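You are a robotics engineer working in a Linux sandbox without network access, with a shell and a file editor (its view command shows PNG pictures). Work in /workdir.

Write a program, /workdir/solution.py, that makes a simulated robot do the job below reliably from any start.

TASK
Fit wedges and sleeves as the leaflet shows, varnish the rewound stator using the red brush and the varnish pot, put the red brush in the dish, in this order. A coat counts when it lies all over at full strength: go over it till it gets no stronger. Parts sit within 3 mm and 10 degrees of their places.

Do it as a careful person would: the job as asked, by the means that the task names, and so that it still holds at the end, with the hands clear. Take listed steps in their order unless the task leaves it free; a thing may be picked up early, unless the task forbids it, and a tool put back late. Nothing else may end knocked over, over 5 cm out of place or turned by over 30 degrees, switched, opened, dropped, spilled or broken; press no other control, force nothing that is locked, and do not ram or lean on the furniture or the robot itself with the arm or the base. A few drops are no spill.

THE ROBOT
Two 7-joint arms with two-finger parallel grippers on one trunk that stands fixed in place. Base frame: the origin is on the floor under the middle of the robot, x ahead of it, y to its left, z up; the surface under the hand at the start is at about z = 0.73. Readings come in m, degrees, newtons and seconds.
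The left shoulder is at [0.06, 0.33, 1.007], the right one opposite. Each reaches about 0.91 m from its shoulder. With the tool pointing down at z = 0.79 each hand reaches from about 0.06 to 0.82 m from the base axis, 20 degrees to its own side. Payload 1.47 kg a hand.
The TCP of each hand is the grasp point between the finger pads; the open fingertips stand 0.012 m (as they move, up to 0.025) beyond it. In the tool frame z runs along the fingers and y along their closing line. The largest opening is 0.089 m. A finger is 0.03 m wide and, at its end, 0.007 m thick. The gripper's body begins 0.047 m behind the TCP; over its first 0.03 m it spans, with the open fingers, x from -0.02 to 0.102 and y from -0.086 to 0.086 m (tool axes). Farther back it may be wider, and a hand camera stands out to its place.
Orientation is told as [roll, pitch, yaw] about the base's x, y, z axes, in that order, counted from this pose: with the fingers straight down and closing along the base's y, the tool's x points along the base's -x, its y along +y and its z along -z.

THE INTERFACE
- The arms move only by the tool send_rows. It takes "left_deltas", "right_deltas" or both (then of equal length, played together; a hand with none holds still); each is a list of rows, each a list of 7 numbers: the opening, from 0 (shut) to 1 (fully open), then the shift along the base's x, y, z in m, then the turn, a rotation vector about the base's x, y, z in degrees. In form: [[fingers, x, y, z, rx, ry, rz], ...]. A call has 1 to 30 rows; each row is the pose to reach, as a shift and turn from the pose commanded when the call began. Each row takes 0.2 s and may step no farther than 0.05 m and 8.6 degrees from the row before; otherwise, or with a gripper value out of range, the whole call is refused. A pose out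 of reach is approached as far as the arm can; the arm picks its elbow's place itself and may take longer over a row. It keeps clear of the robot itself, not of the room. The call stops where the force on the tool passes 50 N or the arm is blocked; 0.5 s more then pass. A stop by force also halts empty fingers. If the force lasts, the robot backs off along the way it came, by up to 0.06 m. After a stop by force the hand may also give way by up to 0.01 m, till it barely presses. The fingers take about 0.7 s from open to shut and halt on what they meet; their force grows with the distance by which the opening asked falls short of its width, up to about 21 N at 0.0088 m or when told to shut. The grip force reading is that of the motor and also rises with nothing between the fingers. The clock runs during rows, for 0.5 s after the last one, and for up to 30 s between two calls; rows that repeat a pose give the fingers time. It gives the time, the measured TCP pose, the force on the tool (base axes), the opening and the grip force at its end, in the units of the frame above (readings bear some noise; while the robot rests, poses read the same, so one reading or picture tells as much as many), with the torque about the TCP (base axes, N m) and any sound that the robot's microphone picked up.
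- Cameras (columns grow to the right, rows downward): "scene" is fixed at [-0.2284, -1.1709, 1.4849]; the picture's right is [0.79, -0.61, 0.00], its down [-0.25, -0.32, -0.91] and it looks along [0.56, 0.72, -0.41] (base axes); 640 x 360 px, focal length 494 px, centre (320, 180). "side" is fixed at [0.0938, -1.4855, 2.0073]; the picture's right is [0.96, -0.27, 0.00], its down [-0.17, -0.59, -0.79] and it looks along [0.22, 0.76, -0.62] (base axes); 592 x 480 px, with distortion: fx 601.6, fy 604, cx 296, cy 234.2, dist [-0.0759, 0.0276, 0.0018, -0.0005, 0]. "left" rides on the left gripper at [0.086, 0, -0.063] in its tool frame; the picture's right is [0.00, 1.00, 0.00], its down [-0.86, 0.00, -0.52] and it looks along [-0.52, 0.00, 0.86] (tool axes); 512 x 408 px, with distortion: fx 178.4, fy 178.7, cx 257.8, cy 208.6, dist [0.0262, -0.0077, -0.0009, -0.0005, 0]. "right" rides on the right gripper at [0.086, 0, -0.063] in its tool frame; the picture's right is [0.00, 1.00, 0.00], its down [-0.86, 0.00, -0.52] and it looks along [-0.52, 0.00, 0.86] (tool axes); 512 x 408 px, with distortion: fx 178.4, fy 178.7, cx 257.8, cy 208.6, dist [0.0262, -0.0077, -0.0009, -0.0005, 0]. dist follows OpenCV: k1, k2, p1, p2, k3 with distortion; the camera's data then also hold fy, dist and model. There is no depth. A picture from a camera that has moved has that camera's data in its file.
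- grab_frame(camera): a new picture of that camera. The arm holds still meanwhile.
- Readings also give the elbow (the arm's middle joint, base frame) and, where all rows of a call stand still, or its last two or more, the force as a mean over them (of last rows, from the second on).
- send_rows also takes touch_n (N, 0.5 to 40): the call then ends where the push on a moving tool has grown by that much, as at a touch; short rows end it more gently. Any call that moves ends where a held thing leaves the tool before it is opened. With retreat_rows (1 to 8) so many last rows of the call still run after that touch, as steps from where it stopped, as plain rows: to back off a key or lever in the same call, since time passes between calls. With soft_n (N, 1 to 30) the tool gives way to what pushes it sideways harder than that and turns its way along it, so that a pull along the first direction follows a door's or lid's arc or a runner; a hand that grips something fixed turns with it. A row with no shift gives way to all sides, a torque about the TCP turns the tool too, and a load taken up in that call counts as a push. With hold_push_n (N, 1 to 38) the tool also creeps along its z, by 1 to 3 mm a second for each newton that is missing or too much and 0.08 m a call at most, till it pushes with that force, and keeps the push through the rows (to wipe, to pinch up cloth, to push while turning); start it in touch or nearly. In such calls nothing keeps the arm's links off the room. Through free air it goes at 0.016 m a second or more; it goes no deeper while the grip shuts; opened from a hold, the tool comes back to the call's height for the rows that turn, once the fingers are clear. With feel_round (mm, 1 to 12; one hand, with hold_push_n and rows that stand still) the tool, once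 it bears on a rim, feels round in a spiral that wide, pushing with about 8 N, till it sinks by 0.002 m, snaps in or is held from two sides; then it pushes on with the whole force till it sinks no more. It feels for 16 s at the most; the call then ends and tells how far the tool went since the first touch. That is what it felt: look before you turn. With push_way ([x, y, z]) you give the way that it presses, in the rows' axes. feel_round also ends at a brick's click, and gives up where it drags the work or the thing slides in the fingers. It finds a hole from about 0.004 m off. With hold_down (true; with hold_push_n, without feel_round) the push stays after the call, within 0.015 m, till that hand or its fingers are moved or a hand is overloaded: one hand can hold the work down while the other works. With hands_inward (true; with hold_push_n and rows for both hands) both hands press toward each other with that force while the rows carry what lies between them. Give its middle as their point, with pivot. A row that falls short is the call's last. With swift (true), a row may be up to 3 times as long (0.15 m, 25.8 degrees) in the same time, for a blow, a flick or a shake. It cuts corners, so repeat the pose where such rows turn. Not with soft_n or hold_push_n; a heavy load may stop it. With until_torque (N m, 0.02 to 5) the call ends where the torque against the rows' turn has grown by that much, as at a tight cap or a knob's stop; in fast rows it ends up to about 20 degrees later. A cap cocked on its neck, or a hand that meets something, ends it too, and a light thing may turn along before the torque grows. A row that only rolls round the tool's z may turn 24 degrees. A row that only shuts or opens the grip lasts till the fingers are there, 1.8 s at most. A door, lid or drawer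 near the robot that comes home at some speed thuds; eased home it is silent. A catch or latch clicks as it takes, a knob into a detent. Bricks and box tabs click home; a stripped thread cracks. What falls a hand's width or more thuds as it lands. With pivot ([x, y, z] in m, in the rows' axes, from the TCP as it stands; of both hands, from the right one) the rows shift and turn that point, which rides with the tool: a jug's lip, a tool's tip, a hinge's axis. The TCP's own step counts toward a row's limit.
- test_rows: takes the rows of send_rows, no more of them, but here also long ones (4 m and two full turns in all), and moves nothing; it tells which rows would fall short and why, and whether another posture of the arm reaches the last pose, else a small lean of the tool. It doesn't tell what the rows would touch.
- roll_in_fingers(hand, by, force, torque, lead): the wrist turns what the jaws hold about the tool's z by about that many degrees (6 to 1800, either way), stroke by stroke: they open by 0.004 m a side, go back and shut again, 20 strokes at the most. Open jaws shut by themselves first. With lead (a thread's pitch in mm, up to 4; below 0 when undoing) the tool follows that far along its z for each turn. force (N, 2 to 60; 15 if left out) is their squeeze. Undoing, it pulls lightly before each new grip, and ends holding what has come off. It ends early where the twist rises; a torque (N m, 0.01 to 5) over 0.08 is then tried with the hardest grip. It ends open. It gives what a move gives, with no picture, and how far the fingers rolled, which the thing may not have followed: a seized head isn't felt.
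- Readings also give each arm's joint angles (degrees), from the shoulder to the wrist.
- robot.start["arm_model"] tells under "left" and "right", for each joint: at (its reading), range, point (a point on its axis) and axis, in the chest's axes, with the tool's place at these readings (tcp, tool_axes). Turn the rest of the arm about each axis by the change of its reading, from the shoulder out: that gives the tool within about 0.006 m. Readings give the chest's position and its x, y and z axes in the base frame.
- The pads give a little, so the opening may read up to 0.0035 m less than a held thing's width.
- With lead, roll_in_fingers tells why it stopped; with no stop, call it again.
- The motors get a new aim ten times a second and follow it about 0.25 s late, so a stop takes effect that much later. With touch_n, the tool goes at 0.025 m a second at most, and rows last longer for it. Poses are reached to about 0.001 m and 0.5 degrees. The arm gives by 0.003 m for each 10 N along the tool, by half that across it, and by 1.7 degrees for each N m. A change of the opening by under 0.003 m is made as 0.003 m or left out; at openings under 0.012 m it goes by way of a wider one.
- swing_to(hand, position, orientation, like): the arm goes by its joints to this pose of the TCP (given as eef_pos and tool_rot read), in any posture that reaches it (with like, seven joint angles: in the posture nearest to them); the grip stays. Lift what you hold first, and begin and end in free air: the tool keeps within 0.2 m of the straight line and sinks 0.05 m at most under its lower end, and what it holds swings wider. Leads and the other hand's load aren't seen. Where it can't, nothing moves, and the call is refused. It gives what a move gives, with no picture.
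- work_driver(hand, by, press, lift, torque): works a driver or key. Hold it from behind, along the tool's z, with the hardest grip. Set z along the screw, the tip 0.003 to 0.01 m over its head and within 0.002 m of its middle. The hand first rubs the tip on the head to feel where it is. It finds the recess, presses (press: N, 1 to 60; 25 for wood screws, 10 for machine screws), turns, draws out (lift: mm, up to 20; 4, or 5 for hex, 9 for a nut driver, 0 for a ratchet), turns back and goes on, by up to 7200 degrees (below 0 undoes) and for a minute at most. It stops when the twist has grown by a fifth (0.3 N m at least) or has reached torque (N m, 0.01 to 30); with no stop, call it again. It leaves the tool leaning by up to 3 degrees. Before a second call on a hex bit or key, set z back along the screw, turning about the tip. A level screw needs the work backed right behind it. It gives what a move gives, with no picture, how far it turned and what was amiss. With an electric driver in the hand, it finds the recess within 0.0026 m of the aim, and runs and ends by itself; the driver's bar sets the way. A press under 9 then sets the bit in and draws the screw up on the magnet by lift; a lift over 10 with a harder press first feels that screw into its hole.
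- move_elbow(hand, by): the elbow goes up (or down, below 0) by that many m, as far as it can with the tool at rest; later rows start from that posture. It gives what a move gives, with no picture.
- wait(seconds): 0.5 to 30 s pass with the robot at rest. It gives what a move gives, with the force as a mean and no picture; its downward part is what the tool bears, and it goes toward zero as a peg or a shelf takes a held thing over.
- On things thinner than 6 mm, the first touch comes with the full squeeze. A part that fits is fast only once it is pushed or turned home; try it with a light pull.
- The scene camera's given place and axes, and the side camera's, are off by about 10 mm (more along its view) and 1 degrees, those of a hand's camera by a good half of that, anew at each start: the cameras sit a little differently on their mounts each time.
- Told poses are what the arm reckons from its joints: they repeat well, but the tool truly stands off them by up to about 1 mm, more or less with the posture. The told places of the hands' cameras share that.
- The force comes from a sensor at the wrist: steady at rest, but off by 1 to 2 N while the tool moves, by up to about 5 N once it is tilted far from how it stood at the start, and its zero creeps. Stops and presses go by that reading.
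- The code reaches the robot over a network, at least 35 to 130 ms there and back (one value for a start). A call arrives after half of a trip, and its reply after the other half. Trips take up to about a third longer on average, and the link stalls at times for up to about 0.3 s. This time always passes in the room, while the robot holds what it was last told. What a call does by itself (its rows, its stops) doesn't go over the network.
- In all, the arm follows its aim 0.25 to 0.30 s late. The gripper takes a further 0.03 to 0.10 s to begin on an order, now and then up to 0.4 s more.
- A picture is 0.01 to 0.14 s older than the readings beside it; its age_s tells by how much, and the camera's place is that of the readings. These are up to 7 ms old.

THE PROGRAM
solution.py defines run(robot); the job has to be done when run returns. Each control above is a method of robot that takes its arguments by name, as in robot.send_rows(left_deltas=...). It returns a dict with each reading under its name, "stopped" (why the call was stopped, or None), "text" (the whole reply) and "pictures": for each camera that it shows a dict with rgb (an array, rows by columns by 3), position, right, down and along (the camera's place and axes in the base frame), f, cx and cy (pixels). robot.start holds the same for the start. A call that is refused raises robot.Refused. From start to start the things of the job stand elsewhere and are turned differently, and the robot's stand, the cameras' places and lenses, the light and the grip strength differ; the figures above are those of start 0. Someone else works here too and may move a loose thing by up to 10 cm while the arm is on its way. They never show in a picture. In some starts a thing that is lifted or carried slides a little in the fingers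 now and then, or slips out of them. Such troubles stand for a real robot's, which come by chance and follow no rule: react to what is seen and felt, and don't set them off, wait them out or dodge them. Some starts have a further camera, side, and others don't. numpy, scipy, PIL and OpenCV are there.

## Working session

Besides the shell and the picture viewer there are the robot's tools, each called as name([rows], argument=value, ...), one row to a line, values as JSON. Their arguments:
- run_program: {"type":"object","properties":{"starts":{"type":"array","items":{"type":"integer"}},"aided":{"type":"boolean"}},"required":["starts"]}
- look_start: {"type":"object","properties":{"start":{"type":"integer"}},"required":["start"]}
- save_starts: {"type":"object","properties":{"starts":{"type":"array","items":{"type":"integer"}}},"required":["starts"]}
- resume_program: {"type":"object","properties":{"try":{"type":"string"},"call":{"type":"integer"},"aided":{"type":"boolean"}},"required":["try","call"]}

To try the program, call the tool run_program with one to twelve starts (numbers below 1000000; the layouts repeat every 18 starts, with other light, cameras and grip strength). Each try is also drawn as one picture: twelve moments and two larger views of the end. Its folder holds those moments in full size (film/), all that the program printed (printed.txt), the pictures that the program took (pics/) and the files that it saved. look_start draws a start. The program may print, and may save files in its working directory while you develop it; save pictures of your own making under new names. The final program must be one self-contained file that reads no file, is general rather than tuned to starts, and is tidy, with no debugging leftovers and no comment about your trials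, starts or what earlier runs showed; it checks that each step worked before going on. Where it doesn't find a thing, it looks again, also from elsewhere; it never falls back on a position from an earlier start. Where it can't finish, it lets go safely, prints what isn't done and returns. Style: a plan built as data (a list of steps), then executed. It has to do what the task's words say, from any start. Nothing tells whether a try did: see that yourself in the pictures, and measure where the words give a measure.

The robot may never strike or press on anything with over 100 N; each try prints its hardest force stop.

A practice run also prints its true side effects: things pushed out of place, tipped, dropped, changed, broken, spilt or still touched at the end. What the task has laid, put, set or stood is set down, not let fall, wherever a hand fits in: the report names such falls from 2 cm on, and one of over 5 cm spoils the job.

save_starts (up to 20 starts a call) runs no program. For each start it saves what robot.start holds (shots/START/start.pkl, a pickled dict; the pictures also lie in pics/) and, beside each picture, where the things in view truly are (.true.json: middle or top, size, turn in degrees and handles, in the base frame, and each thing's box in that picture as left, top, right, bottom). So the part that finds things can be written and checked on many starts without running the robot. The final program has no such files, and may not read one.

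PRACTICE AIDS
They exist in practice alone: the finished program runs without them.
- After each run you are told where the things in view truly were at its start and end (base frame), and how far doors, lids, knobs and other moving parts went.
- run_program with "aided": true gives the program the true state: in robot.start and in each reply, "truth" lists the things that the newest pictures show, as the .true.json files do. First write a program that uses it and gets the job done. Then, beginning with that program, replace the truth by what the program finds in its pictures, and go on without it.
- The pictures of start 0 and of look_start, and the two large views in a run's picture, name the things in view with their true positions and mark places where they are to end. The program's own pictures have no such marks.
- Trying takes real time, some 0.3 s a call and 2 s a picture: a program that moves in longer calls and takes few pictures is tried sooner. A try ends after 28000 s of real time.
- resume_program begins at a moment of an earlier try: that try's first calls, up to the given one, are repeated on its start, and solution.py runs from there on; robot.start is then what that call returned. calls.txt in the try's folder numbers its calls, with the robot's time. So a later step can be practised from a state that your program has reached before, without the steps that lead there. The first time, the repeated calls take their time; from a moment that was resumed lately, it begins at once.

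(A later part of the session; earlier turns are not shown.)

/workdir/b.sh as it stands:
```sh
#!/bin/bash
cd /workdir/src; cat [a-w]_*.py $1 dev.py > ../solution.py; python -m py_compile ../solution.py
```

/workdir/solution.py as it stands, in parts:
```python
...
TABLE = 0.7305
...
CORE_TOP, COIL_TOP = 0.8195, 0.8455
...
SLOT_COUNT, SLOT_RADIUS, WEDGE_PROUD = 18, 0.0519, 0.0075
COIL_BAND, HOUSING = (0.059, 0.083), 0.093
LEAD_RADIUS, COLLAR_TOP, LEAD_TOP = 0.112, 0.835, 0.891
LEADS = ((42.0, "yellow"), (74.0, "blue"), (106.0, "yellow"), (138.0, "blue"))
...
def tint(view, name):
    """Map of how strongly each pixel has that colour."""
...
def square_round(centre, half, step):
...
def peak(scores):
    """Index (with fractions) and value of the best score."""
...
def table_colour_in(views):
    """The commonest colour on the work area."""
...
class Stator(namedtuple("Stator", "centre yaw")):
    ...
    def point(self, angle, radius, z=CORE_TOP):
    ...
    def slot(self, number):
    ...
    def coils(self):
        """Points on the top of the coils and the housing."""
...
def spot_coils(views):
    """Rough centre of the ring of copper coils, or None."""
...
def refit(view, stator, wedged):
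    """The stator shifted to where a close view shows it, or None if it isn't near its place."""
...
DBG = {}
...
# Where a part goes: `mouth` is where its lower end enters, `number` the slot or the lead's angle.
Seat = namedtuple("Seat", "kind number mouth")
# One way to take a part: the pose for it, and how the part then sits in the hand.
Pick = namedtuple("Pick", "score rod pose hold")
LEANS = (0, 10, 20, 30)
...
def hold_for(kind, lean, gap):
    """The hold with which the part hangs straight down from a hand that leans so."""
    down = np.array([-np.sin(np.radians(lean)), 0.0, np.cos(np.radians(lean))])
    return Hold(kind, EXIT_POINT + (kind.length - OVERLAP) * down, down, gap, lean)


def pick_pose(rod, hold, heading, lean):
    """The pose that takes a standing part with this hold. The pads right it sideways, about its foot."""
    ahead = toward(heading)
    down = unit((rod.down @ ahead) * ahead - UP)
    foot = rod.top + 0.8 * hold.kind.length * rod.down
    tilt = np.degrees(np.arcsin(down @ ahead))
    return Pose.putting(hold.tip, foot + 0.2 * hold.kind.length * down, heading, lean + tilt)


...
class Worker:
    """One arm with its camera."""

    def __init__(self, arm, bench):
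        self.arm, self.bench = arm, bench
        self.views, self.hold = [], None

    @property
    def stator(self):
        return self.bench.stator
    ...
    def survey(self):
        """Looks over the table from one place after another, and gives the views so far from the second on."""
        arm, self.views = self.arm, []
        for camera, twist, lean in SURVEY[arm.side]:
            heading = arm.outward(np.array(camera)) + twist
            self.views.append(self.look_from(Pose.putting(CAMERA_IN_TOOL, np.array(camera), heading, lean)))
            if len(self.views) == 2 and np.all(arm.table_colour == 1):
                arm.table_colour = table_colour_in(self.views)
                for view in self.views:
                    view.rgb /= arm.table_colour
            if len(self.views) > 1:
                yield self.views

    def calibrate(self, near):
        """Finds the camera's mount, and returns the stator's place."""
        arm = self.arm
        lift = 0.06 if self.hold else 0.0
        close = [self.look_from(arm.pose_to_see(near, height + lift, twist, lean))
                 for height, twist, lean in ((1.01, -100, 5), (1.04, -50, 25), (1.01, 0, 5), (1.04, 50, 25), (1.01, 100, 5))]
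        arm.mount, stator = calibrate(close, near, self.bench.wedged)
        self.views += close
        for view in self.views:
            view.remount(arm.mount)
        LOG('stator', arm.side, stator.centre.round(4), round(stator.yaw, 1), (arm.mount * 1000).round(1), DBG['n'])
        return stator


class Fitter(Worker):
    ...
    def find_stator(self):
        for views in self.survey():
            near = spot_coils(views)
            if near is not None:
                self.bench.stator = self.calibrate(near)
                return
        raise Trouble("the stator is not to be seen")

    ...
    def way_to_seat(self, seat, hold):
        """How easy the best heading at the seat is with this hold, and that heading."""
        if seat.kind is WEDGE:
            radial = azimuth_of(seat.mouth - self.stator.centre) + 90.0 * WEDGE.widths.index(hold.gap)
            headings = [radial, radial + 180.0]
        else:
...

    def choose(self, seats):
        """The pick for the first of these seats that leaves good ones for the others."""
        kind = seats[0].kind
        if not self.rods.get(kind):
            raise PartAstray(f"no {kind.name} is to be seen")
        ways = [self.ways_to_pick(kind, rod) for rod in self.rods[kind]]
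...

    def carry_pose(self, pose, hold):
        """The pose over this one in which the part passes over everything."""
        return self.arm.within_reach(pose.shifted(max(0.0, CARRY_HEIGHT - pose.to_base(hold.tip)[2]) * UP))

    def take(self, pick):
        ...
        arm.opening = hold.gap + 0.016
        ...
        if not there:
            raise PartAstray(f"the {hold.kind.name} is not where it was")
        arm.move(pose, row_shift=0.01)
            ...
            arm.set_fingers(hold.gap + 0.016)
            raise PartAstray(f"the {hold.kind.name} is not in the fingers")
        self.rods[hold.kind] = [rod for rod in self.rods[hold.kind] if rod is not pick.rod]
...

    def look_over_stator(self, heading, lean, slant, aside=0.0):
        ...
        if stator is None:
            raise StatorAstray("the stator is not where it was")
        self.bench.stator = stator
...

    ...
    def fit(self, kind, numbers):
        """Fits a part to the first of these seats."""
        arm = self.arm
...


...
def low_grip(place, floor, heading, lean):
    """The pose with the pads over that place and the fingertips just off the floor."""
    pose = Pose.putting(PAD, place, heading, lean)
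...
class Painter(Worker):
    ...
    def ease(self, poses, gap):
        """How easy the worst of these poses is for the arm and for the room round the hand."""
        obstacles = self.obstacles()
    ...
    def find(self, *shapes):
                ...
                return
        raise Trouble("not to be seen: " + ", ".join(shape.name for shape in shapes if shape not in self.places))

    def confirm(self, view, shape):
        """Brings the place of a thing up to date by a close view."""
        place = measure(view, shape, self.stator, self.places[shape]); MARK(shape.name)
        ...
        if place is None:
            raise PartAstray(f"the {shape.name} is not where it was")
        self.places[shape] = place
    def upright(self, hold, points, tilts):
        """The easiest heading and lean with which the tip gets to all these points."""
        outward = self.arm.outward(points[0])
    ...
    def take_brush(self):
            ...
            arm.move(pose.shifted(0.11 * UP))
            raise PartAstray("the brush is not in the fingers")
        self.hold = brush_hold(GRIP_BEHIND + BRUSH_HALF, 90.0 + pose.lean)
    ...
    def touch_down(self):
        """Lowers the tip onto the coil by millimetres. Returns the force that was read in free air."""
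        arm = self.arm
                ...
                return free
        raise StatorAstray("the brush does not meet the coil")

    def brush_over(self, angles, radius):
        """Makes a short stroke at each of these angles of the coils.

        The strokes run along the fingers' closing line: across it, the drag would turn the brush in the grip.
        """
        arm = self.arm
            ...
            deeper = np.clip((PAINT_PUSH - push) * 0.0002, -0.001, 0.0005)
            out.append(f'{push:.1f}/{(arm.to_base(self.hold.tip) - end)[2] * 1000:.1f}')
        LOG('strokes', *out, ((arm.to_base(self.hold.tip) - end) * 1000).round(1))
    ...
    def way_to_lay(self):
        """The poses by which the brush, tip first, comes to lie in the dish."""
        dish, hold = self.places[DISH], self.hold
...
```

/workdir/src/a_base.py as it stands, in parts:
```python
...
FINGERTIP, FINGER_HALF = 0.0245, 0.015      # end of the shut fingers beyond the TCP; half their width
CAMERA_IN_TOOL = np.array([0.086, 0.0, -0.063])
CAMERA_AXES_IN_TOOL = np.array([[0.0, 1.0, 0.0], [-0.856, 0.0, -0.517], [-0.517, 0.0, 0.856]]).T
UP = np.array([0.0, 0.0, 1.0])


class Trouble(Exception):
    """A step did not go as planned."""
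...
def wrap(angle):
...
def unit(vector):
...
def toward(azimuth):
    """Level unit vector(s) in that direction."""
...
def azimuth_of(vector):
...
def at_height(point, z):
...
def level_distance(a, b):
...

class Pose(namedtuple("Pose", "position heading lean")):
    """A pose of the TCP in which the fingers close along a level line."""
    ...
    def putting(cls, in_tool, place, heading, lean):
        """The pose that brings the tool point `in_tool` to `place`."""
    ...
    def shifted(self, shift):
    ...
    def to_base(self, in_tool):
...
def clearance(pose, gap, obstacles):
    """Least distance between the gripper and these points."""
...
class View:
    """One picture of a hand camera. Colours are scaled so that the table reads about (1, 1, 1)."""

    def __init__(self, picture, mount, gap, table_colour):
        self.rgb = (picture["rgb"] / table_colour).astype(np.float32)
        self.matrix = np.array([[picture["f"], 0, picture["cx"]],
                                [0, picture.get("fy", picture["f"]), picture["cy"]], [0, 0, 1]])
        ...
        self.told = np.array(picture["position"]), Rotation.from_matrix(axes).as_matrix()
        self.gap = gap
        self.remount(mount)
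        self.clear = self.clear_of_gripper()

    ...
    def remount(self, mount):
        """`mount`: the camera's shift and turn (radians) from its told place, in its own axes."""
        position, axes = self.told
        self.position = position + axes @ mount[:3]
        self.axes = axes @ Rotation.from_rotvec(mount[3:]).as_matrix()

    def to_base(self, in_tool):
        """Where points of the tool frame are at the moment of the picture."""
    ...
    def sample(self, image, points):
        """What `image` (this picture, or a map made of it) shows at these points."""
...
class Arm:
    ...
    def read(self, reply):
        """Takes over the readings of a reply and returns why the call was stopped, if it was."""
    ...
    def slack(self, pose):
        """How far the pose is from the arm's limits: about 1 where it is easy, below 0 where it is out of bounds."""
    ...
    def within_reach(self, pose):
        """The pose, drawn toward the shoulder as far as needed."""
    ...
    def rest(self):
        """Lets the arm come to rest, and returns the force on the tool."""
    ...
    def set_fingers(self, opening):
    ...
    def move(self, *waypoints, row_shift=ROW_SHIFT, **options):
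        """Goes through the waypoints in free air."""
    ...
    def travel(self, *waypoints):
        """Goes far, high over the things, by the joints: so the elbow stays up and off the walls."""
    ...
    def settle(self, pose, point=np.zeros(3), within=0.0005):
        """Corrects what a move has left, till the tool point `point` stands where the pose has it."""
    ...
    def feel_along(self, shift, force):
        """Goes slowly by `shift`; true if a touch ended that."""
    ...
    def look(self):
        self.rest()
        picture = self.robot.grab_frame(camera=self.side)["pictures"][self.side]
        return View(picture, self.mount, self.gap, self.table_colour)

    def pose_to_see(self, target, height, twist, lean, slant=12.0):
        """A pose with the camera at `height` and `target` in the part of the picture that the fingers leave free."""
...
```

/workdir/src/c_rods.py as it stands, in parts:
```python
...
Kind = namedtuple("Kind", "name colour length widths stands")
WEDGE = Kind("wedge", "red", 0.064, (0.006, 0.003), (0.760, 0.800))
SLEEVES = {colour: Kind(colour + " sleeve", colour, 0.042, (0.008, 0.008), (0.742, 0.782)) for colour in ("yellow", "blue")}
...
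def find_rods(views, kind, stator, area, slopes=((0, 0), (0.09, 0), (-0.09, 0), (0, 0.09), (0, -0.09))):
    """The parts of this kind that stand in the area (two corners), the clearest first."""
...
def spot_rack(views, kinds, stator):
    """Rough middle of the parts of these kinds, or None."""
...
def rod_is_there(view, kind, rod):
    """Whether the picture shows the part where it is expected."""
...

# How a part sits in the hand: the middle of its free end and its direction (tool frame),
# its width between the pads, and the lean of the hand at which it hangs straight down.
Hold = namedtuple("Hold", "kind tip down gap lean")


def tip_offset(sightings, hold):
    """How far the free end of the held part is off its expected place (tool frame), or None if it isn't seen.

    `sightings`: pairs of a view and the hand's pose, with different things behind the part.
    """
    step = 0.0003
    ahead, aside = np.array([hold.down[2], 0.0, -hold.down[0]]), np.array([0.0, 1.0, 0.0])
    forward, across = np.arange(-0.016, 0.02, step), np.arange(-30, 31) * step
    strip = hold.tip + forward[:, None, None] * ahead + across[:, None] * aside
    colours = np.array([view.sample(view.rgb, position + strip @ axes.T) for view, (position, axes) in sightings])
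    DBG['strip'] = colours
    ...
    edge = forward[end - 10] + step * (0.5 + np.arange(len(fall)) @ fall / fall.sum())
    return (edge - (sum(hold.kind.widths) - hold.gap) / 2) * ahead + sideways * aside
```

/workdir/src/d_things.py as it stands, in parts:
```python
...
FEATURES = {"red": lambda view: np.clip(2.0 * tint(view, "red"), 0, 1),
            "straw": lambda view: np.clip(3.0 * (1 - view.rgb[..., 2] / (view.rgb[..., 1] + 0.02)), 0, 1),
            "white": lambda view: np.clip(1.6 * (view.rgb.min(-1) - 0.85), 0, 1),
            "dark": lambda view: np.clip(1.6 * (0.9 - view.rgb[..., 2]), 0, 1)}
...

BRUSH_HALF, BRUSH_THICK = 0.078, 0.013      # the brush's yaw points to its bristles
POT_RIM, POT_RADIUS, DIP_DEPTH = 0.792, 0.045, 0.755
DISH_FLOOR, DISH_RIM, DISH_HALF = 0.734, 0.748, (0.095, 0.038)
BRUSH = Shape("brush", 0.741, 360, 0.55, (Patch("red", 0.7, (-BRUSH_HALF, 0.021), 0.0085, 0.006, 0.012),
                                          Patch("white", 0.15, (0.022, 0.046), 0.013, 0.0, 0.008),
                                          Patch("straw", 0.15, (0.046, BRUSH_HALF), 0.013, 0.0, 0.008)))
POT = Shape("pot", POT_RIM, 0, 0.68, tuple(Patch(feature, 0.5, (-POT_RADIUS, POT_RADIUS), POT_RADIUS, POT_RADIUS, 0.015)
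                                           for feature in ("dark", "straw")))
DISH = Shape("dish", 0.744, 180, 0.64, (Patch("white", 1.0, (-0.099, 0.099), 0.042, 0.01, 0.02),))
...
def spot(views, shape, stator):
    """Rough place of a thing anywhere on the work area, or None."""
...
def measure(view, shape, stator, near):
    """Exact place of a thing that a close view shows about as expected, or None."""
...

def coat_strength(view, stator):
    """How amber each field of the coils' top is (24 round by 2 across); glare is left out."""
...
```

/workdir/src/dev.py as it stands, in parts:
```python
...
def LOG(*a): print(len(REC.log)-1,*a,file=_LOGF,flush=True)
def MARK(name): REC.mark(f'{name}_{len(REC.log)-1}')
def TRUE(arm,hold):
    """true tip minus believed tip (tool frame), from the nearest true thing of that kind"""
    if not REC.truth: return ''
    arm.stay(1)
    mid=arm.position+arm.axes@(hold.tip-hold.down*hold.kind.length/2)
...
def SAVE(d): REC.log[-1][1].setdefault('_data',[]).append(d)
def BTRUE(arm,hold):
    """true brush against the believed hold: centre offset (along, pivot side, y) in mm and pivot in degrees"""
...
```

```bash
cd /workdir/src; python - <<'E'
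s=open('a_base.py').read()
s=s.replace('''    def __init__(self, picture, mount, gap, table_colour):
        self.rgb = (picture["rgb"] / table_colour).astype(np.float32)
''','''    def __init__(self, picture, arm):
        self.rgb = (picture["rgb"] / arm.table_colour).astype(np.float32)
''')
s=s.replace('''        self.gap = gap
        self.remount(mount)
''','''        self.hand, self.gap = (arm.position, arm.axes), arm.gap
        self.remount(arm.mount)
''')
s=s.replace('''        position, axes = self.told
        return position + (in_tool - CAMERA_IN_TOOL) @ CAMERA_AXES_IN_TOOL @ axes.T
''','''        position, axes = self.hand
        return position + in_tool @ axes.T
''')
s=s.replace('''        picture = self.robot.grab_frame(camera=self.side)["pictures"][self.side]
        return View(picture, self.mount, self.gap, self.table_colour)
''','''        return View(self.robot.grab_frame(camera=self.side)["pictures"][self.side], self)
''')
s=s.replace('''CAMERA_AXES_IN_TOOL = np.array([[0.0, 1.0, 0.0], [-0.856, 0.0, -0.517], [-0.517, 0.0, 0.856]]).T
''','')
s=s.replace('''UP = np.array([0.0, 0.0, 1.0])
''','''UP, CLOSING = np.array([0.0, 0.0, 1.0]), np.array([0.0, 1.0, 0.0])    # of the base; of the tool
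''')
s=s.replace('''class Pose(namedtuple''','''def plumb(lean):
    """The way(s) straight down, in the frame of a tool that leans so."""
    a = np.radians(lean)
    return np.stack([-np.sin(a), np.zeros_like(a), np.cos(a)], -1)


class Pose(namedtuple''')
open('a_base.py','w').write(s)

s=open('c_rods.py').read()
s=s.replace('''def tip_offset(sightings, hold):
    """How far the free end of the held part is off its expected place (tool frame), or None if it isn't seen.

    `sightings`: pairs of a view and the hand's pose, with different things behind the part.
    """
    step = 0.0003
    ahead, aside = np.array([hold.down[2], 0.0, -hold.down[0]]), np.array([0.0, 1.0, 0.0])
''','''def tip_offset(views, hold):
    """How far the free end of the held part is off its expected place (tool frame), or None if it isn't seen.

    The views have different things behind the part.
    """
    step, ahead = 0.0003, plumb(hold.lean - 90.0)
''')
s=s.replace("across[:, None] * aside\n    colours = np.array([view.sample(view.rgb, position + strip @ axes.T) for view, (position, axes) in sightings])","across[:, None] * CLOSING\n    colours = np.array([view.sample(view.rgb, view.to_base(strip)) for view in views])")
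s=s.replace("* ahead + sideways * aside","* ahead + sideways * CLOSING")
s=s.replace('''# How a part sits in the hand: the middle of its free end and its direction (tool frame),
# its width between the pads, and the lean of the hand at which it hangs straight down.
Hold = namedtuple("Hold", "kind tip down gap lean")
''','''class Hold(namedtuple("Hold", "kind tip gap lean")):
    """How a part sits in the hand.

    `tip`: the middle of its free end (tool frame); `gap`: its width between the pads;
    `lean`: that of the hand when the part hangs straight down.
    """

    @property
    def down(self):
        return plumb(self.lean)
''')
s+='''

def is_fitted(view, kind, stator, number):
    """Whether the picture shows a part of this kind in its seat."""
    if kind is WEDGE:
        points = stator.slot(number) + WEDGE_PROUD * UP + square_round(np.zeros(3), 0.001, 0.0005)
        value = view.sample(tint(view, "red"), points).mean()
    else:
        middle = stator.point(number, LEAD_RADIUS, np.linspace(COLLAR_TOP + 0.012, COLLAR_TOP + 0.038, 8))
        aside = np.linspace(-0.002, 0.002, 3)[:, None] * unit(np.cross(middle[0] - view.position, UP))
        value = np.median(view.sample(tint(view, kind.colour), middle[:, None] + aside).max(1))
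    DBG['fitted'] = round(float(value), 2)
    return value > 0.2
'''
open('c_rods.py','w').write(s)

s=open('d_things.py').read()
s=s.replace('''def coat_strength(''','''def expected_ends(hold):
    """The angles from the tool's z under which the camera should see the two ends of the held brush's red handle."""
    ends = hold.tip + np.outer([-2 * BRUSH_HALF, HANDLE_END - BRUSH_HALF], hold.down) - CAMERA_IN_TOOL
    ends += np.outer([0.003, 0.006], plumb(hold.lean + 90.0))
    return np.degrees(np.arctan2(-ends[:, 0], ends[:, 2]))


def seen_ends(view):
    """The angles under which the picture shows those ends, or None."""
    angles, window = np.linspace(15.0, 76.0, 611), 20
    position, axes = view.hand
    points = (view.position - position) @ axes * [1, 0, 1] + 0.13 * plumb(angles)[:, None]
    red = view.sample(tint(view, "red"), view.to_base(points + np.linspace(-0.002, 0.002, 5)[:, None] * CLOSING)).mean(1)
    rise = np.convolve(np.clip(red, 0, 0.7), np.linspace(0, 1, window + 1)[1:].tolist() + np.linspace(-1, 0, window + 1)[:-1].tolist(), "same") * 2 / window
    (first, up), (last, down) = peak(rise), peak(-rise)
    DBG['ends'] = np.round([up, down], 2)
    return np.interp([first[0], last[0]], range(len(angles)), angles) if min(up, down) > 0.25 and first < last else None


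def share_seen(view, feature, points):
    """The mean of a feature over those of these points that the gripper doesn't hide."""
    clear = view.sample(view.clear, points)
    return (view.sample(np.float32(FEATURES[feature](view)), points) * clear).sum() / (clear.sum() + 1e-3)


def coat_strength(''')
s=s.replace("BRUSH_HALF, BRUSH_THICK = 0.078, 0.013      # the brush's yaw points to its bristles","BRUSH_HALF, HANDLE_END, BRUSH_THICK = 0.078, 0.021, 0.013    # from its middle; its yaw points to the bristles")
s=s.replace("(-BRUSH_HALF, 0.021)","(-BRUSH_HALF, HANDLE_END)")
open('d_things.py','w').write(s)
E
cat > e_work.py <<'E'


# ------------------------------------------------------------ the two workers
CARRY_HEIGHT = LEAD_TOP + 0.025     # of the lower end of a carried thing
GUARD = 10.0                        # newtons that end a move where nothing should be met
PARK = {"left": Pose(np.array([0.36, 0.40, 1.10]), 0.0, 0.0), "right": Pose(np.array([0.36, -0.40, 1.10]), 0.0, 0.0)}
SURVEY = {"left": [((0.42, 0.08, 1.15), -130, 0), ((0.55, 0.04, 1.15), -70, 25), ((0.55, 0.30, 1.10), 0, 20),
                   ((0.50, -0.10, 1.15), -30, 25)],
          "right": [((0.42, -0.25, 1.15), 130, 0), ((0.55, -0.22, 1.15), 70, 25), ((0.60, -0.36, 1.15), 0, 25),
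                    ((0.48, -0.02, 1.15), 30, 20)]}    # place of the camera, twist and lean


class Bench:
    """What is known of the stator. `lost`: it has to be looked for before it is worked on."""

    def __init__(self):
        self.stator, self.lost = None, True
        self.wedged = set(range(1, SLOT_COUNT, 2))

    def miss(self, why):
        self.lost = True
        return Trouble(why)


class Worker:
    """One arm with its camera."""

    def __init__(self, arm, bench):
        self.arm, self.bench = arm, bench
        self.views, self.hold = [], None

    @property
    def stator(self):
        return self.bench.stator

    def park(self):
        """Lifts the hand straight out of the work, and takes it aside."""
        arm = self.arm
        arm.rest()
        if self.hold and abs(arm.gap - self.hold.gap) > 0.4 * self.hold.gap:
            self.hold = None
        if arm.position[2] < 0.95:
            arm.move(arm.within_reach(arm.pose.shifted(0.04 * UP)), arm.within_reach(arm.pose.shifted(0.08 * UP)), row_shift=0.01)
        if level_distance(arm.position, PARK[arm.side].position) > 0.01:
            self.turn_to(PARK[arm.side])
        if not self.hold:
            arm.set_fingers(0.0)

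    def turn_to(self, pose):
        """Goes to a pose high over the things; the hand turns while it points down, so that the wrist stays bent."""
        now = self.arm.pose
        risen = now._replace(position=at_height(now.position, max(now.position[2], pose.position[2] - 0.02)))
        self.arm.travel(risen, Pose(pose.position, now.heading, 0.0), pose._replace(lean=0.0), pose)

    def look_from(self, pose):
        self.arm.travel(pose)
        return self.arm.look()

    def survey(self):
        """Looks over the table from one place after another, and gives the views so far from the second on."""
        arm, self.views = self.arm, []
        for camera, twist, lean in SURVEY[arm.side]:
            heading = arm.outward(np.array(camera)) + twist
            self.views.append(self.look_from(Pose.putting(CAMERA_IN_TOOL, np.array(camera), heading, lean)))
            if len(self.views) == 2 and np.all(arm.table_colour == 1):
                arm.table_colour = table_colour_in(self.views)
                for view in self.views:
                    view.rgb /= arm.table_colour
            if len(self.views) > 1:
                yield self.views

    def calibrate(self, near):
        """Finds the camera's mount, and returns the stator's place."""
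        arm = self.arm
        lift = 0.06 if self.hold else 0.0
        close = [self.look_from(arm.pose_to_see(near, height + lift, twist, lean))
                 for height, twist, lean in ((1.01, -100, 5), (1.04, -50, 25), (1.01, 0, 5), (1.04, 50, 25), (1.01, 100, 5))]
        arm.mount, stator = calibrate(close, near, self.bench.wedged)
        self.views += close
        for view in self.views:
            view.remount(arm.mount)
        LOG('stator', arm.side, stator.centre.round(4), round(stator.yaw, 1), (arm.mount * 1000).round(1), DBG['n'], np.median(abs(DBG['e'])).round(2))
        return stator
E
cat > f_fit.py <<'E'


# ------------------------------------------------------ fitting the small parts
OVERLAP, EXIT_POINT = 0.013, np.array([0.005, 0.0, FINGERTIP])    # how much of a part the fingers take, and where
LEANS = (0, 10, 20, 30)
# Where the tip is aimed, beside the seat (mm, ahead and along the closing line), try after try.
PROBES = (((0, 0),), ((0, 0), (0, 1.4), (0, -1.4), (2, 0), (-2, 0)),
          ((0, 0), (2, 1.4), (-2, 1.4), (-2, -1.4), (2, -1.4), (0, 2.6), (0, -2.6)))

# Where a part goes: `mouth` is where its lower end enters, `number` the slot or the lead's angle.
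Seat = namedtuple("Seat", "kind number mouth")
# One way to take a part: the pose for it, and how the part then sits in the hand.
Pick = namedtuple("Pick", "score rod pose hold")


def hold_for(kind, lean, gap):
    """The hold with which the part hangs straight down from a hand that leans so."""
    return Hold(kind, EXIT_POINT + (kind.length - OVERLAP) * plumb(lean), gap, lean)


def pick_pose(rod, hold, heading):
    """The pose that takes a standing part with this hold. The pads right it sideways, about its foot."""
    ahead = toward(heading)
    down = unit((rod.down @ ahead) * ahead - UP)
    foot = rod.top + 0.8 * hold.kind.length * rod.down
    tilt = np.degrees(np.arcsin(down @ ahead))
    return Pose.putting(hold.tip, foot + 0.2 * hold.kind.length * down, heading, hold.lean + tilt)


class Fitter(Worker):
    """Fits wedges and sleeves, and keeps an eye on the stator."""

    def __init__(self, arm, bench):
        super().__init__(arm, bench)
        self.rods, self.pick, self.released = {}, None, None

    def find_stator(self):
        if not self.bench.lost:
            return
        for views in self.survey():
            near = spot_coils(views)
            if near is not None:
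                self.bench.stator, self.bench.lost = self.calibrate(near), False
                return
        raise Trouble("the stator is not to be seen")

    def look_over_stator(self, aside=0.0, heading=None, lean=12.0, update=True):
        """A view of the stator from straight above; its place is brought up to date by it."""
        arm, centre = self.arm, self.stator.centre
        heading = arm.outward(centre) if heading is None else heading
        pose = arm.pose_to_see(centre + aside * toward(heading + 90), 1.07, heading - arm.outward(centre), lean, min(lean, 12))
        view = self.look_from(self.carry_pose(pose, self.hold) if self.hold else pose)
        stator = refit(view, self.stator, self.bench.wedged)
        LOG('refit', DBG.get('refit'))
        if stator is None:
            raise self.bench.miss("the stator is not where it was")
        SAVE(dict(refit=tuple(stator), stator=tuple(self.stator)))
        if level_distance(stator.centre, self.stator.centre) > 0.002:
            self.bench.stator = stator
        return view

    def find_parts(self, kind):
        """Finds the parts that stand in the rack of this kind."""
        arm, kinds = self.arm, [kind] if kind is WEDGE else list(SLEEVES.values())
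        middle = spot_rack(self.views, kinds, self.stator) if self.views else None
        if middle is None:
            middle = next(filter(lambda place: place is not None, (spot_rack(views, kinds, self.stator) for views in self.survey())), None)
        if middle is None:
            raise Trouble(f"no {kind.name} is to be seen")
        views = [self.look_from(arm.pose_to_see(middle, 1.03, twist, lean, slant))
                 for twist, lean, slant in ((65, 12, 0), (0, 15, 26), (-65, 12, 0))]
        self.views += views
        for each in kinds:
            self.rods[each] = find_rods(views, each, self.stator, (middle[:2] - 0.11, middle[:2] + 0.11))
            LOG('rods', each.name, [round(float(r.score), 2) for r in self.rods[each]])
        if not self.rods[kind]:
            raise self.miss(f"no {kind.name} is to be seen")

    def miss(self, why):
        """Forgets where the parts were."""
        self.rods, self.views = {}, []
        return Trouble(why)

    def seat(self, kind, number):
        stator = self.stator
        return Seat(kind, number, stator.slot(number) if kind is WEDGE else stator.point(number, LEAD_RADIUS, LEAD_TOP))

    def ways_to_pick(self, kind, rod):
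        """The best way to take this part for each hold. The wedges' rack stands square to the base."""
        others = [other.top + depth * other.down for rods in self.rods.values() for other in rods if other is not rod
                  for depth in (0.0, 0.006, 0.012, 0.018)]
        obstacles = np.vstack([self.stator.coils(), self.stator.leads(), *others])
        ways = {}
        for heading in (0, 90, -90) if kind is WEDGE else (0, 30, -30, 60, -60):
            for lean in LEANS:
                hold = hold_for(kind, lean, kind.widths[heading != 0])
                pose = pick_pose(rod, hold, heading)
                score = min(self.arm.slack(pose), self.arm.slack(pose.shifted(0.075 * UP)),
                            (clearance(pose, hold.gap + 0.016, obstacles) - 0.003) / 0.009)
                ways.setdefault((hold.gap, lean), []).append(Pick(score, rod, pose, hold))
        return [max(picks, key=lambda pick: pick.score) for picks in ways.values()]

    def way_to_seat(self, seat, hold):
        """How easy the best heading at the seat is with this hold, and that heading."""
        if seat.kind is WEDGE:
            radial = azimuth_of(seat.mouth - self.stator.centre) + 90.0 * WEDGE.widths.index(hold.gap)
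            headings = [radial, radial + 180.0]
        else:
            headings = self.arm.outward(seat.mouth) + np.array([0.0, 30.0, -30.0])
        return max((min(self.arm.slack(Pose.putting(hold.tip, seat.mouth + rise * UP, heading, hold.lean))
                        for rise in (0.015, -0.04)), heading) for heading in headings)

    def choose(self, seats):
        """The pick for the first of these seats that leaves good ones for the others."""
        kind = seats[0].kind
        ways = [self.ways_to_pick(kind, rod) for rod in self.rods[kind]]
        scores = np.array([[pick.score for pick in picks] for picks in ways])
        holds = [pick.hold for pick in ways[0]]
        ease = np.array([[self.way_to_seat(seat, hold)[0] for hold in holds] for seat in seats[:len(ways)]])
        liking = np.array([-0.01 * abs(hold.lean - 12) - 0.1 * (hold.gap < 0.005) for hold in holds])
        table = np.minimum(np.minimum(ease[:, None], scores), 0.8) + liking
        best = linear_sum_assignment(np.exp(-3 * table.max(2)))[1][0]
        LOG('---', kind.name, seats[0].number, 'score', round(table[0, best].max(), 2))
        return ways[best][table[0, best].argmax()]

    def carry_pose(self, pose, hold):
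        """The pose over this one in which the part passes over everything."""
        return self.arm.within_reach(pose.shifted(max(0.0, CARRY_HEIGHT - pose.to_base(hold.tip)[2]) * UP))

    def take(self, pick):
        arm, hold, pose = self.arm, pick.hold, pick.pose
        before = pose.shifted(-0.03 * pose.axes @ hold.down)
        arm.travel(self.carry_pose(pose, hold))
        arm.opening = hold.gap + 0.016
        arm.move(before)
        there = rod_is_there(arm.look(), hold.kind, pick.rod); MARK('pre')
        if not there:
            raise self.miss(f"the {hold.kind.name} is not where it was")
        arm.move(pose, row_shift=0.005, touch_n=GUARD)
        arm.settle(pose)
        arm.set_fingers(0.0)
        LOG('gap', arm.gap)
        if abs(arm.gap - hold.gap) > 0.0013:
            arm.set_fingers(hold.gap + 0.016)
            raise self.miss(f"the {hold.kind.name} is not in the fingers")
        self.rods[hold.kind] = [rod for rod in self.rods[hold.kind] if rod is not pick.rod]
        self.pick, self.hold = pick, hold._replace(tip=(pose.to_base(hold.tip) - arm.position) @ arm.axes * [1, 0, 1])
        arm.move(before, row_shift=0.006)
        arm.move(before.shifted(0.04 * UP), self.carry_pose(pose, hold))

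    def sight(self, heading):
        """Measures the stator and the free end of the held part."""
        views = [self.look_over_stator(0.012)]; MARK('sight')
        views.append(self.look_over_stator(-0.012, heading, self.hold.lean)); MARK('sight')
        offset = tip_offset(views, self.hold)
        LOG('tip', self.hold.kind.name, self.hold.gap, self.hold.lean, None if offset is None else (offset * 1000).round(1), TRUE(self.arm, self.hold))
        SAVE(dict(hold=tuple(self.hold[1:]), kind=self.hold.kind.name, offset=offset))
        if offset is not None:
            self.hold = self.hold._replace(tip=self.hold.tip + offset * [1, 0, 1] * (0.5 if np.linalg.norm(offset) < 0.003 else 1.0))

    def is_guided(self, free):
        """Whether the held part meets a wall both ways along the closing line. `free`: the force in free air."""
        arm, pushes = self.arm, []
        across = arm.axes @ CLOSING
        for shift in (0.0, 0.002, -0.004, 0.002):
            arm.shift([shift * across] * 3)
            pushes.append((free - arm.force) @ across)
            SAVE(dict(wiggle=(arm.position, arm.axes, arm.force - free)))
        LOG('wiggle', np.round(pushes, 1))
        return True

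    def insert(self, kind, number, probes):
        """Lets the held part into its seat, if one of these probes finds it."""
        arm = self.arm
        heading = self.way_to_seat(self.seat(kind, number), self.hold)[1]
        self.sight(heading)
        seat, hold = self.seat(kind, number), self.hold
        aim = Pose.putting(hold.tip, seat.mouth, heading, hold.lean)
        depth, obstacles = 0.05, np.vstack([self.stator.coils(), self.stator.leads(but=number)])
        while clearance(aim.shifted(-depth * UP), hold.gap + 0.01, obstacles) < 0.003:
            depth -= 0.001
        above = arm.within_reach(aim.shifted(max(0.015, COIL_TOP + 0.012 - seat.mouth[2]) * UP))
        arm.travel(self.carry_pose(above, hold))
        arm.move(above)
        arm.move(aim.shifted(0.015 * UP), row_shift=0.005, touch_n=GUARD)
        for ahead, aside in probes:
            hover = aim.shifted(0.007 * UP + (ahead * toward(heading) - aside * toward(heading + 90.0)) / 1000)
            arm.move(hover, row_shift=0.004, touch_n=GUARD)
            arm.settle(hover, hold.tip)
            free = arm.rest()
            SAVE(dict(hover=(arm.position, arm.axes), mouth=seat.mouth, tip=hold.tip, number=number))
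            LOG('err', ((arm.to_base(hold.tip) - hover.to_base(hold.tip)) * 1000).round(1), round(wrap(heading - arm.outward(seat.mouth))), TRUE(arm, hold))
            touched = arm.feel_along(-0.015 * UP, 6.0) or arm.feel_along((0.008 - depth) * UP, 6.0)
            reached = (seat.mouth - arm.to_base(hold.tip))[2]
            if touched:
                LOG('touch', round(reached * 1000, 1), arm.force - free)
            if reached > 0.007 and self.is_guided(free):
                arm.set_fingers(hold.gap + 0.01)
                self.hold, self.released = None, (kind, number)
                break
            arm.move(arm.pose.shifted((reached + 0.006) * UP), row_shift=0.012)
        arm.move(aim.shifted(0.015 * UP), row_shift=0.012)
        arm.move(above, self.carry_pose(above, hold))

    def fit(self, kind, numbers):
        """Fits a part to the first of these seats."""
        number = numbers[0]
        self.find_stator()
        if self.released != (kind, number):
            if not self.hold:
                if not self.rods.get(kind):
                    self.find_parts(kind)
                self.take(self.choose([self.seat(kind, each) for each in numbers]))
            for probes in PROBES:
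                if self.hold:
                    self.insert(kind, number, probes)
            if self.hold:
                raise self.bench.miss(f"the {kind.name} does not go in")
        if kind is WEDGE:
            self.bench.wedged.add(number)
        self.arm.opening = 0.0
        view = self.look_over_stator(); MARK('after')
        fitted = is_fitted(view, kind, self.stator, number)
        LOG('fitted', DBG['fitted'])

    def see_coat(self):
        """How strong the coat is on each field of the coils."""
        view = self.look_over_stator(); MARK('coat')
        self.arm.travel(PARK[self.arm.side])
        return coat_strength(view, self.stator)

    def let_go(self):
        """Puts a part that is still held back into its rack."""
        arm, hold, pose = self.arm, self.hold, self.pick.pose
        before = pose.shifted(-0.03 * pose.axes @ hold.down)
        arm.travel(self.carry_pose(pose, hold))
        arm.move(before)
        arm.feel_along(pose.position - before.position, 6.0)
        arm.set_fingers(hold.gap + 0.01)
        self.hold = None
E
cat > g_paint.py <<'E'


# ---------------------------------------------------------- working the brush
HANDLE = Kind("brush", "red", 2 * BRUSH_HALF, (0.018, BRUSH_THICK), None)
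GRIP_BEHIND, PAD = 0.050, np.array([0.002, 0.0, 0.019])    # the grip: behind the brush's middle, and in the tool
STATION = np.array([0.50, -0.30, 1.08])                    # where the hand turns with the brush, over everything
PAINT_PUSH, STROKE = 2.5, 0.014                            # newtons; length
# Each round of strokes: the radius and the angle of its first stroke.
ROUNDS = ((0.073, 7.5), (0.065, 7.5), (0.069, 0.0), (0.075, 3.0), (0.063, 12.0), (0.069, 7.5), (0.073, 12.0), (0.065, 3.0))


def low_grip(place, floor, heading, lean):
    """The pose with the pads over that place and the fingertips just off the floor."""
    pose = Pose.putting(PAD, place, heading, lean)
    drop = FINGERTIP * np.cos(np.radians(lean)) + FINGER_HALF * abs(np.sin(np.radians(lean)))
    return pose._replace(position=at_height(pose.position, floor + 0.002 + drop))


def slid(hold, longer, turn):
    """The hold after the brush has slid out by so much, and turned about the pads."""
    length = (hold.tip - PAD) @ hold.down
    return hold._replace(tip=hold.tip - length * hold.down + (length + longer) * plumb(hold.lean + turn), lean=hold.lean + turn)


class Painter(Worker):
    """Varnishes the coils. The `inspector` looks at the stator for it."""

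    def __init__(self, arm, bench, inspector):
        super().__init__(arm, bench)
        self.inspector, self.places, self.lost = inspector, {}, {BRUSH, POT, DISH}
        self.ends, self.coats, self.laid = None, [], False

    def obstacles(self):
        round_it = np.arange(0.0, 360.0, 8.0)
        housing = self.stator.point(round_it[:, None], HOUSING, np.linspace(TABLE, 0.83, 8)).reshape(-1, 3)
        rim = self.places[POT].centre + POT_RADIUS * toward(round_it)
        return np.vstack([self.stator.coils(), self.stator.leads(), housing, rim, rim - 0.02 * UP, rim - 0.04 * UP])

    def ease(self, poses, gap):
        """How easy the worst of these poses is for the arm and for the room round the hand."""
        obstacles = self.obstacles()
        return min(min(self.arm.slack(pose), clearance(pose, gap, obstacles) / 0.012) for pose in poses)

    def miss(self, shape):
        self.lost.add(shape)
        return Trouble(f"the {shape.name} is not where it was")

    def find_things(self):
        """Looks all over the table for what is missed, and then closely at each."""
        wanted = self.lost - {BRUSH} if self.hold else set(self.lost)
        if not wanted:
            return
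        found = set()
        for views in self.survey():
            for shape in wanted - found:
                place = spot(views, shape, self.stator)
                LOG('spot', shape.name, DBG['spot'], place and (place.centre.round(3), round(place.yaw)))
                if place:
                    self.places[shape] = place
                    found.add(shape)
            if found == wanted:
                break
        else:
            raise Trouble("not to be seen: " + ", ".join(shape.name for shape in wanted - found))
        for shape in wanted:
            self.confirm(self.look_from(self.arm.pose_to_see(self.places[shape].centre, 1.08, 40, 10)), shape)
            self.lost.discard(shape)

    def prepare(self):
        """Learns how the camera sits on the hand."""
        self.inspector.find_stator()
        self.inspector.park()
        next(self.survey())
        self.calibrate(self.stator.centre)
        self.park()

    def confirm(self, view, shape):
        """Brings the place of a thing up to date by a close view."""
        place = measure(view, shape, self.stator, self.places[shape]); MARK(shape.name)
        LOG('measure', shape.name, DBG['measure'], place and (place.centre.round(4), round(place.yaw, 1)))
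        if place is None:
            raise self.miss(shape)
        self.places[shape] = place

    def check_hold(self):
        """Looks at the brush in the hand and follows how it has slid. Returns the view."""
        view, hold = self.arm.look(), self.hold
        ends = seen_ends(view)
        if ends is None:
            raise Trouble("the brush is not in the fingers")
        if self.ends is not None:
            goal = expected_ends(hold) + ends - self.ends
            change = least_squares(lambda x: expected_ends(slid(hold, x[0] / 1000, x[1])) - goal, np.zeros(2)).x
            self.hold = slid(hold, change[0] / 1000, change[1])
        LOG('hold', ends.round(1), expected_ends(self.hold).round(1), DBG['ends'], round(self.hold.lean, 1), (self.hold.tip * 1000).round(1))
        self.ends = ends
        return view

    def upright(self, points, tilts):
        """The easiest heading and lean with which the tip gets to all these points."""
        hold, outward = self.hold, self.arm.outward(points[0])
        options = [(min(0.6, self.ease([Pose.putting(hold.tip, point, outward + turn, hold.lean + tilt) for point in points],
                                       hold.gap)) - 0.001 * abs(turn - 55) - 0.02 * abs(tilt), outward + turn, hold.lean + tilt)
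                   for turn in range(25, 111, 5) for tilt in tilts]
        LOG('upright', np.round(max(options), 2))
        return max(options)[1:]

    def way_to_grip(self):
        brush = self.places[BRUSH]
        grip = brush.centre - GRIP_BEHIND * toward(brush.yaw)
        options = []
        for lean in (0, -10, -20):
            for askew in (0, 6, -6, 12, -12):
                pose = low_grip(grip, TABLE, brush.yaw + 180 + askew, lean)
                ease = min(0.6, self.ease([pose, pose.shifted(0.05 * UP)], 0.045))
                options.append((ease + 0.012 * lean - 0.02 * abs(askew), pose))
        LOG('grip ease', round(max(o[0] for o in options), 2))
        return max(options, key=lambda option: option[0])[1]

    def take_brush(self):
        arm = self.arm
        self.inspector.find_stator()
        self.inspector.park()
        self.find_things()
        if self.hold:
            return
        pose = self.way_to_grip()
        arm.set_fingers(0.045)
        self.turn_to(pose._replace(position=STATION))
        arm.travel(pose._replace(position=at_height(pose.position, 0.97)), pose.shifted(0.11 * UP))
        arm.move(pose.shifted(0.04 * UP), row_shift=0.005, touch_n=GUARD)
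        self.confirm(arm.look(), BRUSH)
        brush = self.places[BRUSH]
        grip = at_height(brush.centre - GRIP_BEHIND * toward(brush.yaw), TABLE + BRUSH_THICK / 2)
        pose = low_grip(grip, TABLE, pose.heading, pose.lean)
        arm.move(pose.shifted(0.02 * UP), pose.shifted(0.003 * UP), row_shift=0.005, touch_n=GUARD)
        arm.move(pose)
        arm.set_fingers(0.0)
        self.lost.add(BRUSH)
        LOG('grip', round(pose.lean), arm.gap)
        if abs(arm.gap - HANDLE.widths[0]) > 0.003:
            arm.set_fingers(0.045)
            raise Trouble("the brush is not in the fingers")
        lean = 90.0 + arm.pose.lean
        tip = (grip - arm.position) @ arm.axes * [1, 0, 1] + (GRIP_BEHIND + BRUSH_HALF) * plumb(lean)
        self.hold, self.ends, self.laid = Hold(HANDLE, tip, HANDLE.widths[0], lean), None, False
        self.check_hold(); MARK('gripped')
        arm.move(pose.shifted(0.02 * UP), pose.shifted(0.11 * UP), row_shift=0.02)
        self.check_hold(); MARK('held'); LOG('held', BTRUE(arm, self.hold))

    def over_pot(self, z):
        points = [at_height(self.places[POT].centre, height) for height in (z, DIP_DEPTH, POT_RIM + 0.02, CARRY_HEIGHT)]
        return Pose.putting(self.hold.tip, points[0], *self.upright(points[1:], (0, -10, -20)))

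    def go_to_pot(self):
        pose = self.over_pot(CARRY_HEIGHT + 0.01)
        if self.arm.pose.lean < 40:
            self.turn_to(pose._replace(position=STATION))
        self.arm.travel(pose)

    def dip(self):
        arm = self.arm
        self.go_to_pot()
        self.check_hold(); MARK('highpot')
        arm.travel(self.over_pot(POT_RIM + 0.04))
        view = self.check_hold(); MARK('overpot')
        pose = self.over_pot(DIP_DEPTH)
        try:
            arm.move(pose, row_shift=0.005, touch_n=4.0)
        except Trouble:
            raise self.miss(POT)
        arm.shift(np.zeros((3, 3)))
        arm.move(pose.shifted(0.055 * UP), row_shift=0.012)
        arm.shift(np.zeros((5, 3)))
        self.check_hold(); MARK('dipped'); LOG('dipped', BTRUE(arm, self.hold))
        arm.travel(pose.shifted((CARRY_HEIGHT + 0.01 - DIP_DEPTH) * UP))

    def touch_down(self):
        """Lowers the tip onto the coil by millimetres. Returns the force that was read in free air."""
        arm = self.arm
        free = arm.rest()[2]
        for _ in range(22):
            arm.shift([-0.001 * UP] * 2)
            if arm.force[2] - free > 0.8:
                short = arm.to_base(self.hold.tip)[2] - COIL_TOP
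                LOG('touch', _, round(short * 1000, 1), free, arm.force)
                self.hold = slid(self.hold, short, 0.0)
                return free
        raise self.bench.miss("the brush does not meet the coil")

    def brush_over(self, angles, radius):
        """Makes a short stroke at each of these angles of the coils.

        The strokes run along the fingers' closing line: across it, the drag would turn the brush in the grip.
        """
        arm = self.arm
        middles = self.stator.point(angles, radius, COIL_TOP)
        heading, lean = self.upright(middles, (0, 2, 4))
        arm.travel(Pose.putting(self.hold.tip, at_height(middles[0], CARRY_HEIGHT + 0.01), heading, lean))
        arm.move(Pose.putting(self.hold.tip, middles[0] + 0.025 * UP, heading, lean), row_shift=0.005, touch_n=4.0)
        self.check_hold(); MARK('hover')
        arm.move(Pose.putting(self.hold.tip, middles[0] + 0.008 * UP, heading, lean), row_shift=0.005, touch_n=4.0)
        free, at, half, lift = self.touch_down(), middles[0], STROKE / 2 * toward(heading + 90.0), 0.005 * UP
        deeper = 0.0005; out = []
        for middle in middles:
            half = half * np.copysign(1.0, (middle - at) @ half)
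            start, end = middle - half, middle + half
            path = np.array([at + lift] * 2 + [start + lift] * 2 + [start] * 2 + [middle] + [end] * 3)
            stopped = arm.shift(path - at - deeper * UP)
            if stopped:
                raise Trouble(stopped)
            push, at = arm.force[2] - free, end
            deeper = np.clip((PAINT_PUSH - push) * 0.0002, -0.001, 0.0005)
            out.append(f'{push:.1f}')
        LOG('strokes', *out, ((arm.to_base(self.hold.tip) - end) * 1000).round(1))
        pose = arm.pose
        arm.move(pose.shifted(0.01 * UP), pose.shifted((CARRY_HEIGHT + 0.01 - COIL_TOP) * UP), row_shift=0.02)
        self.check_hold(); MARK('painted'); LOG('painted', BTRUE(arm, self.hold))

    def varnish(self):
        """Goes round the coils, half of them with each dip, till a round makes the coat no stronger."""
        if not self.coats:
            self.inspector.find_stator()
            self.coats.append(self.inspector.see_coat())
        self.take_brush()
        for radius, first in ROUNDS[len(self.coats) - 1:]:
            for half in (0.0, 180.0):
                self.dip()
                self.brush_over(first + half + np.arange(0.0, 180.0, 15.0), radius)
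            self.go_to_pot()
            self.coats.append(self.inspector.see_coat())
            gain, strength = self.coats[-1] - self.coats[-2], self.coats[-1] - self.coats[0]
            LOG('coat', len(self.coats) - 1, 'gain', np.sort(gain.ravel())[[0, 24, -3, -2, -1]].round(2), 'strength', np.sort(strength.ravel())[[0, 1, 2, 24, -1]].round(2))
            SAVE(dict(coat=self.coats[-1]))
            if len(self.coats) > 3 and gain.max() < 0.05 and strength.min() > 0.07:
                return
        raise Trouble("the coat does not get even")

    def way_to_lay(self):
        """The poses by which the brush, tip first, comes to lie in the dish."""
        dish, hold = self.places[DISH], self.hold
        length = (hold.tip - PAD) @ hold.down
        options = []
        for turn in (0, 180):
            for askew in (0, 6, -6):
                heading = dish.yaw + turn + askew
                for slope in (4, 12, 20, 30, 40, 50):
                    grip = dish.centre + (length - BRUSH_HALF) * toward(heading)
                    flat = low_grip(grip, DISH_FLOOR, heading, slope + hold.lean - 90)
                    poses = [flat.shifted(length * ((np.cos(s) - 1) * toward(heading) + np.sin(s) * UP))
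                             for s in np.radians(np.linspace(slope, 0, slope // 2 + 1))]
                    ease = min(0.6, self.ease([poses[0].shifted(0.03 * UP), flat], 0.036))
                    options.append((ease - 0.004 * slope - 0.02 * abs(askew), poses))
        LOG('lay', round(max(o[0] for o in options), 2))
        return max(options, key=lambda option: option[0])[1]

    def let_go(self):
        """Lays the brush in the dish."""
        arm, first = self.arm, self.way_to_lay()[0]
        self.turn_to(first._replace(position=STATION))
        centre = self.places[DISH].centre
        self.confirm(self.look_from(arm.pose_to_see(centre, 1.06, first.heading - arm.outward(centre), max(first.lean, 0), 8.0)), DISH)
        self.check_hold()
        poses = self.way_to_lay()
        first = poses[0]
        arm.travel(first._replace(position=at_height(first.position, 1.0)), first.shifted(0.10 * UP))
        arm.move(first.shifted(0.015 * UP), *poses, row_shift=0.004, touch_n=GUARD)
        LOG('laid', round(first.lean), arm.force, BTRUE(arm, self.hold))
        arm.set_fingers(0.036)
        self.hold = None
        arm.move(poses[-1].shifted(0.02 * UP), poses[-1].shifted(0.11 * UP), row_shift=0.02)

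    def put_away(self):
        self.take_brush()
        self.let_go()
        self.arm.look(); MARK('laid')
E
cat > h_plan.py <<'E'


# ------------------------------------------------------------------- the plan
Step = namedtuple("Step", "name action arguments", defaults=[()])
TRIES = 5


def make_plan(fitter, painter):
    slots = range(0, SLOT_COUNT, 2)
    plan = [Step("take the right hand aside", painter.park), Step("take the left hand aside", fitter.park),
            Step("find the stator", fitter.find_stator), Step("adjust the right camera", painter.prepare)]
    plan += [Step(f"fit wedge {count + 1}", fitter.fit, (WEDGE, slots[count:])) for count in range(len(slots))]
    for colour, kind in SLEEVES.items():
        leads = [angle for angle, lead_colour in LEADS if lead_colour == colour]
        plan += [Step(f"fit {kind.name} {count + 1}", fitter.fit, (kind, leads[count:])) for count in range(len(leads))]
    return plan + [Step("varnish the coils", painter.varnish), Step("put the brush in the dish", painter.put_away),
                   Step("take the right hand clear", painter.park), Step("take the left hand clear", fitter.park)]


def attempt(step, workers):
    """Tries a step till it has worked; after a trouble, both hands first get out of the way."""
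    for count in range(TRIES):
        try:
            for worker in workers if count else ():
                worker.park()
            step.action(*step.arguments)
            return True
        except Trouble as trouble:
            print(f"{step.name}: {trouble}"[:110]); LOG('TROUBLE', step.name, trouble)
    return False


def give_up(worker):
    """Lets go of what the hand holds, and takes it aside."""
    try:
        worker.park()
        if worker.hold:
            worker.let_go()
            worker.park()
    except Trouble as trouble:
        print(f"The {worker.arm.side} hand stays where it is: {trouble}")


def run(robot):
    bench = Bench()
    fitter = Fitter(Arm(robot, "left"), bench)
    painter = Painter(Arm(robot, "right"), bench, fitter)
    plan = make_plan(fitter, painter)
    while plan and attempt(plan[0], (painter, fitter)):
        plan.pop(0)
    if plan:
        give_up(painter)
        give_up(fitter)
        print("Not done:", ", ".join(step.name for step in plan))
    else:
        print("Done.")
E
sed -i 's/arm.stay(1)/arm.rest()/' dev.py
cd ..; ./b.sh; python -m pyflakes solution.py 2>/dev/null | head
```

```text
(no output)
```

```bash
cd /workdir/src; python - <<'E'
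s=open('e_work.py').read()
s=s.replace('''        now = self.arm.pose
        risen = now._replace(position=at_height(now.position, max(now.position[2], pose.position[2] - 0.02)))
        self.arm.travel(risen, Pose(pose.position, now.heading, 0.0), pose._replace(lean=0.0), pose)
''','''        arm, now = self.arm, self.arm.pose
        risen = now._replace(position=at_height(now.position, max(now.position[2], pose.position[2] - 0.02)))
        heading = now.heading + arm.outward(pose.position) - arm.outward(now.position)
        arm.travel(risen, Pose(pose.position, heading, 0.0), pose._replace(lean=0.0), pose)
''')
open('e_work.py','w').write(s)
E
cd ..; ./b.sh
```

```text
(no output)
```

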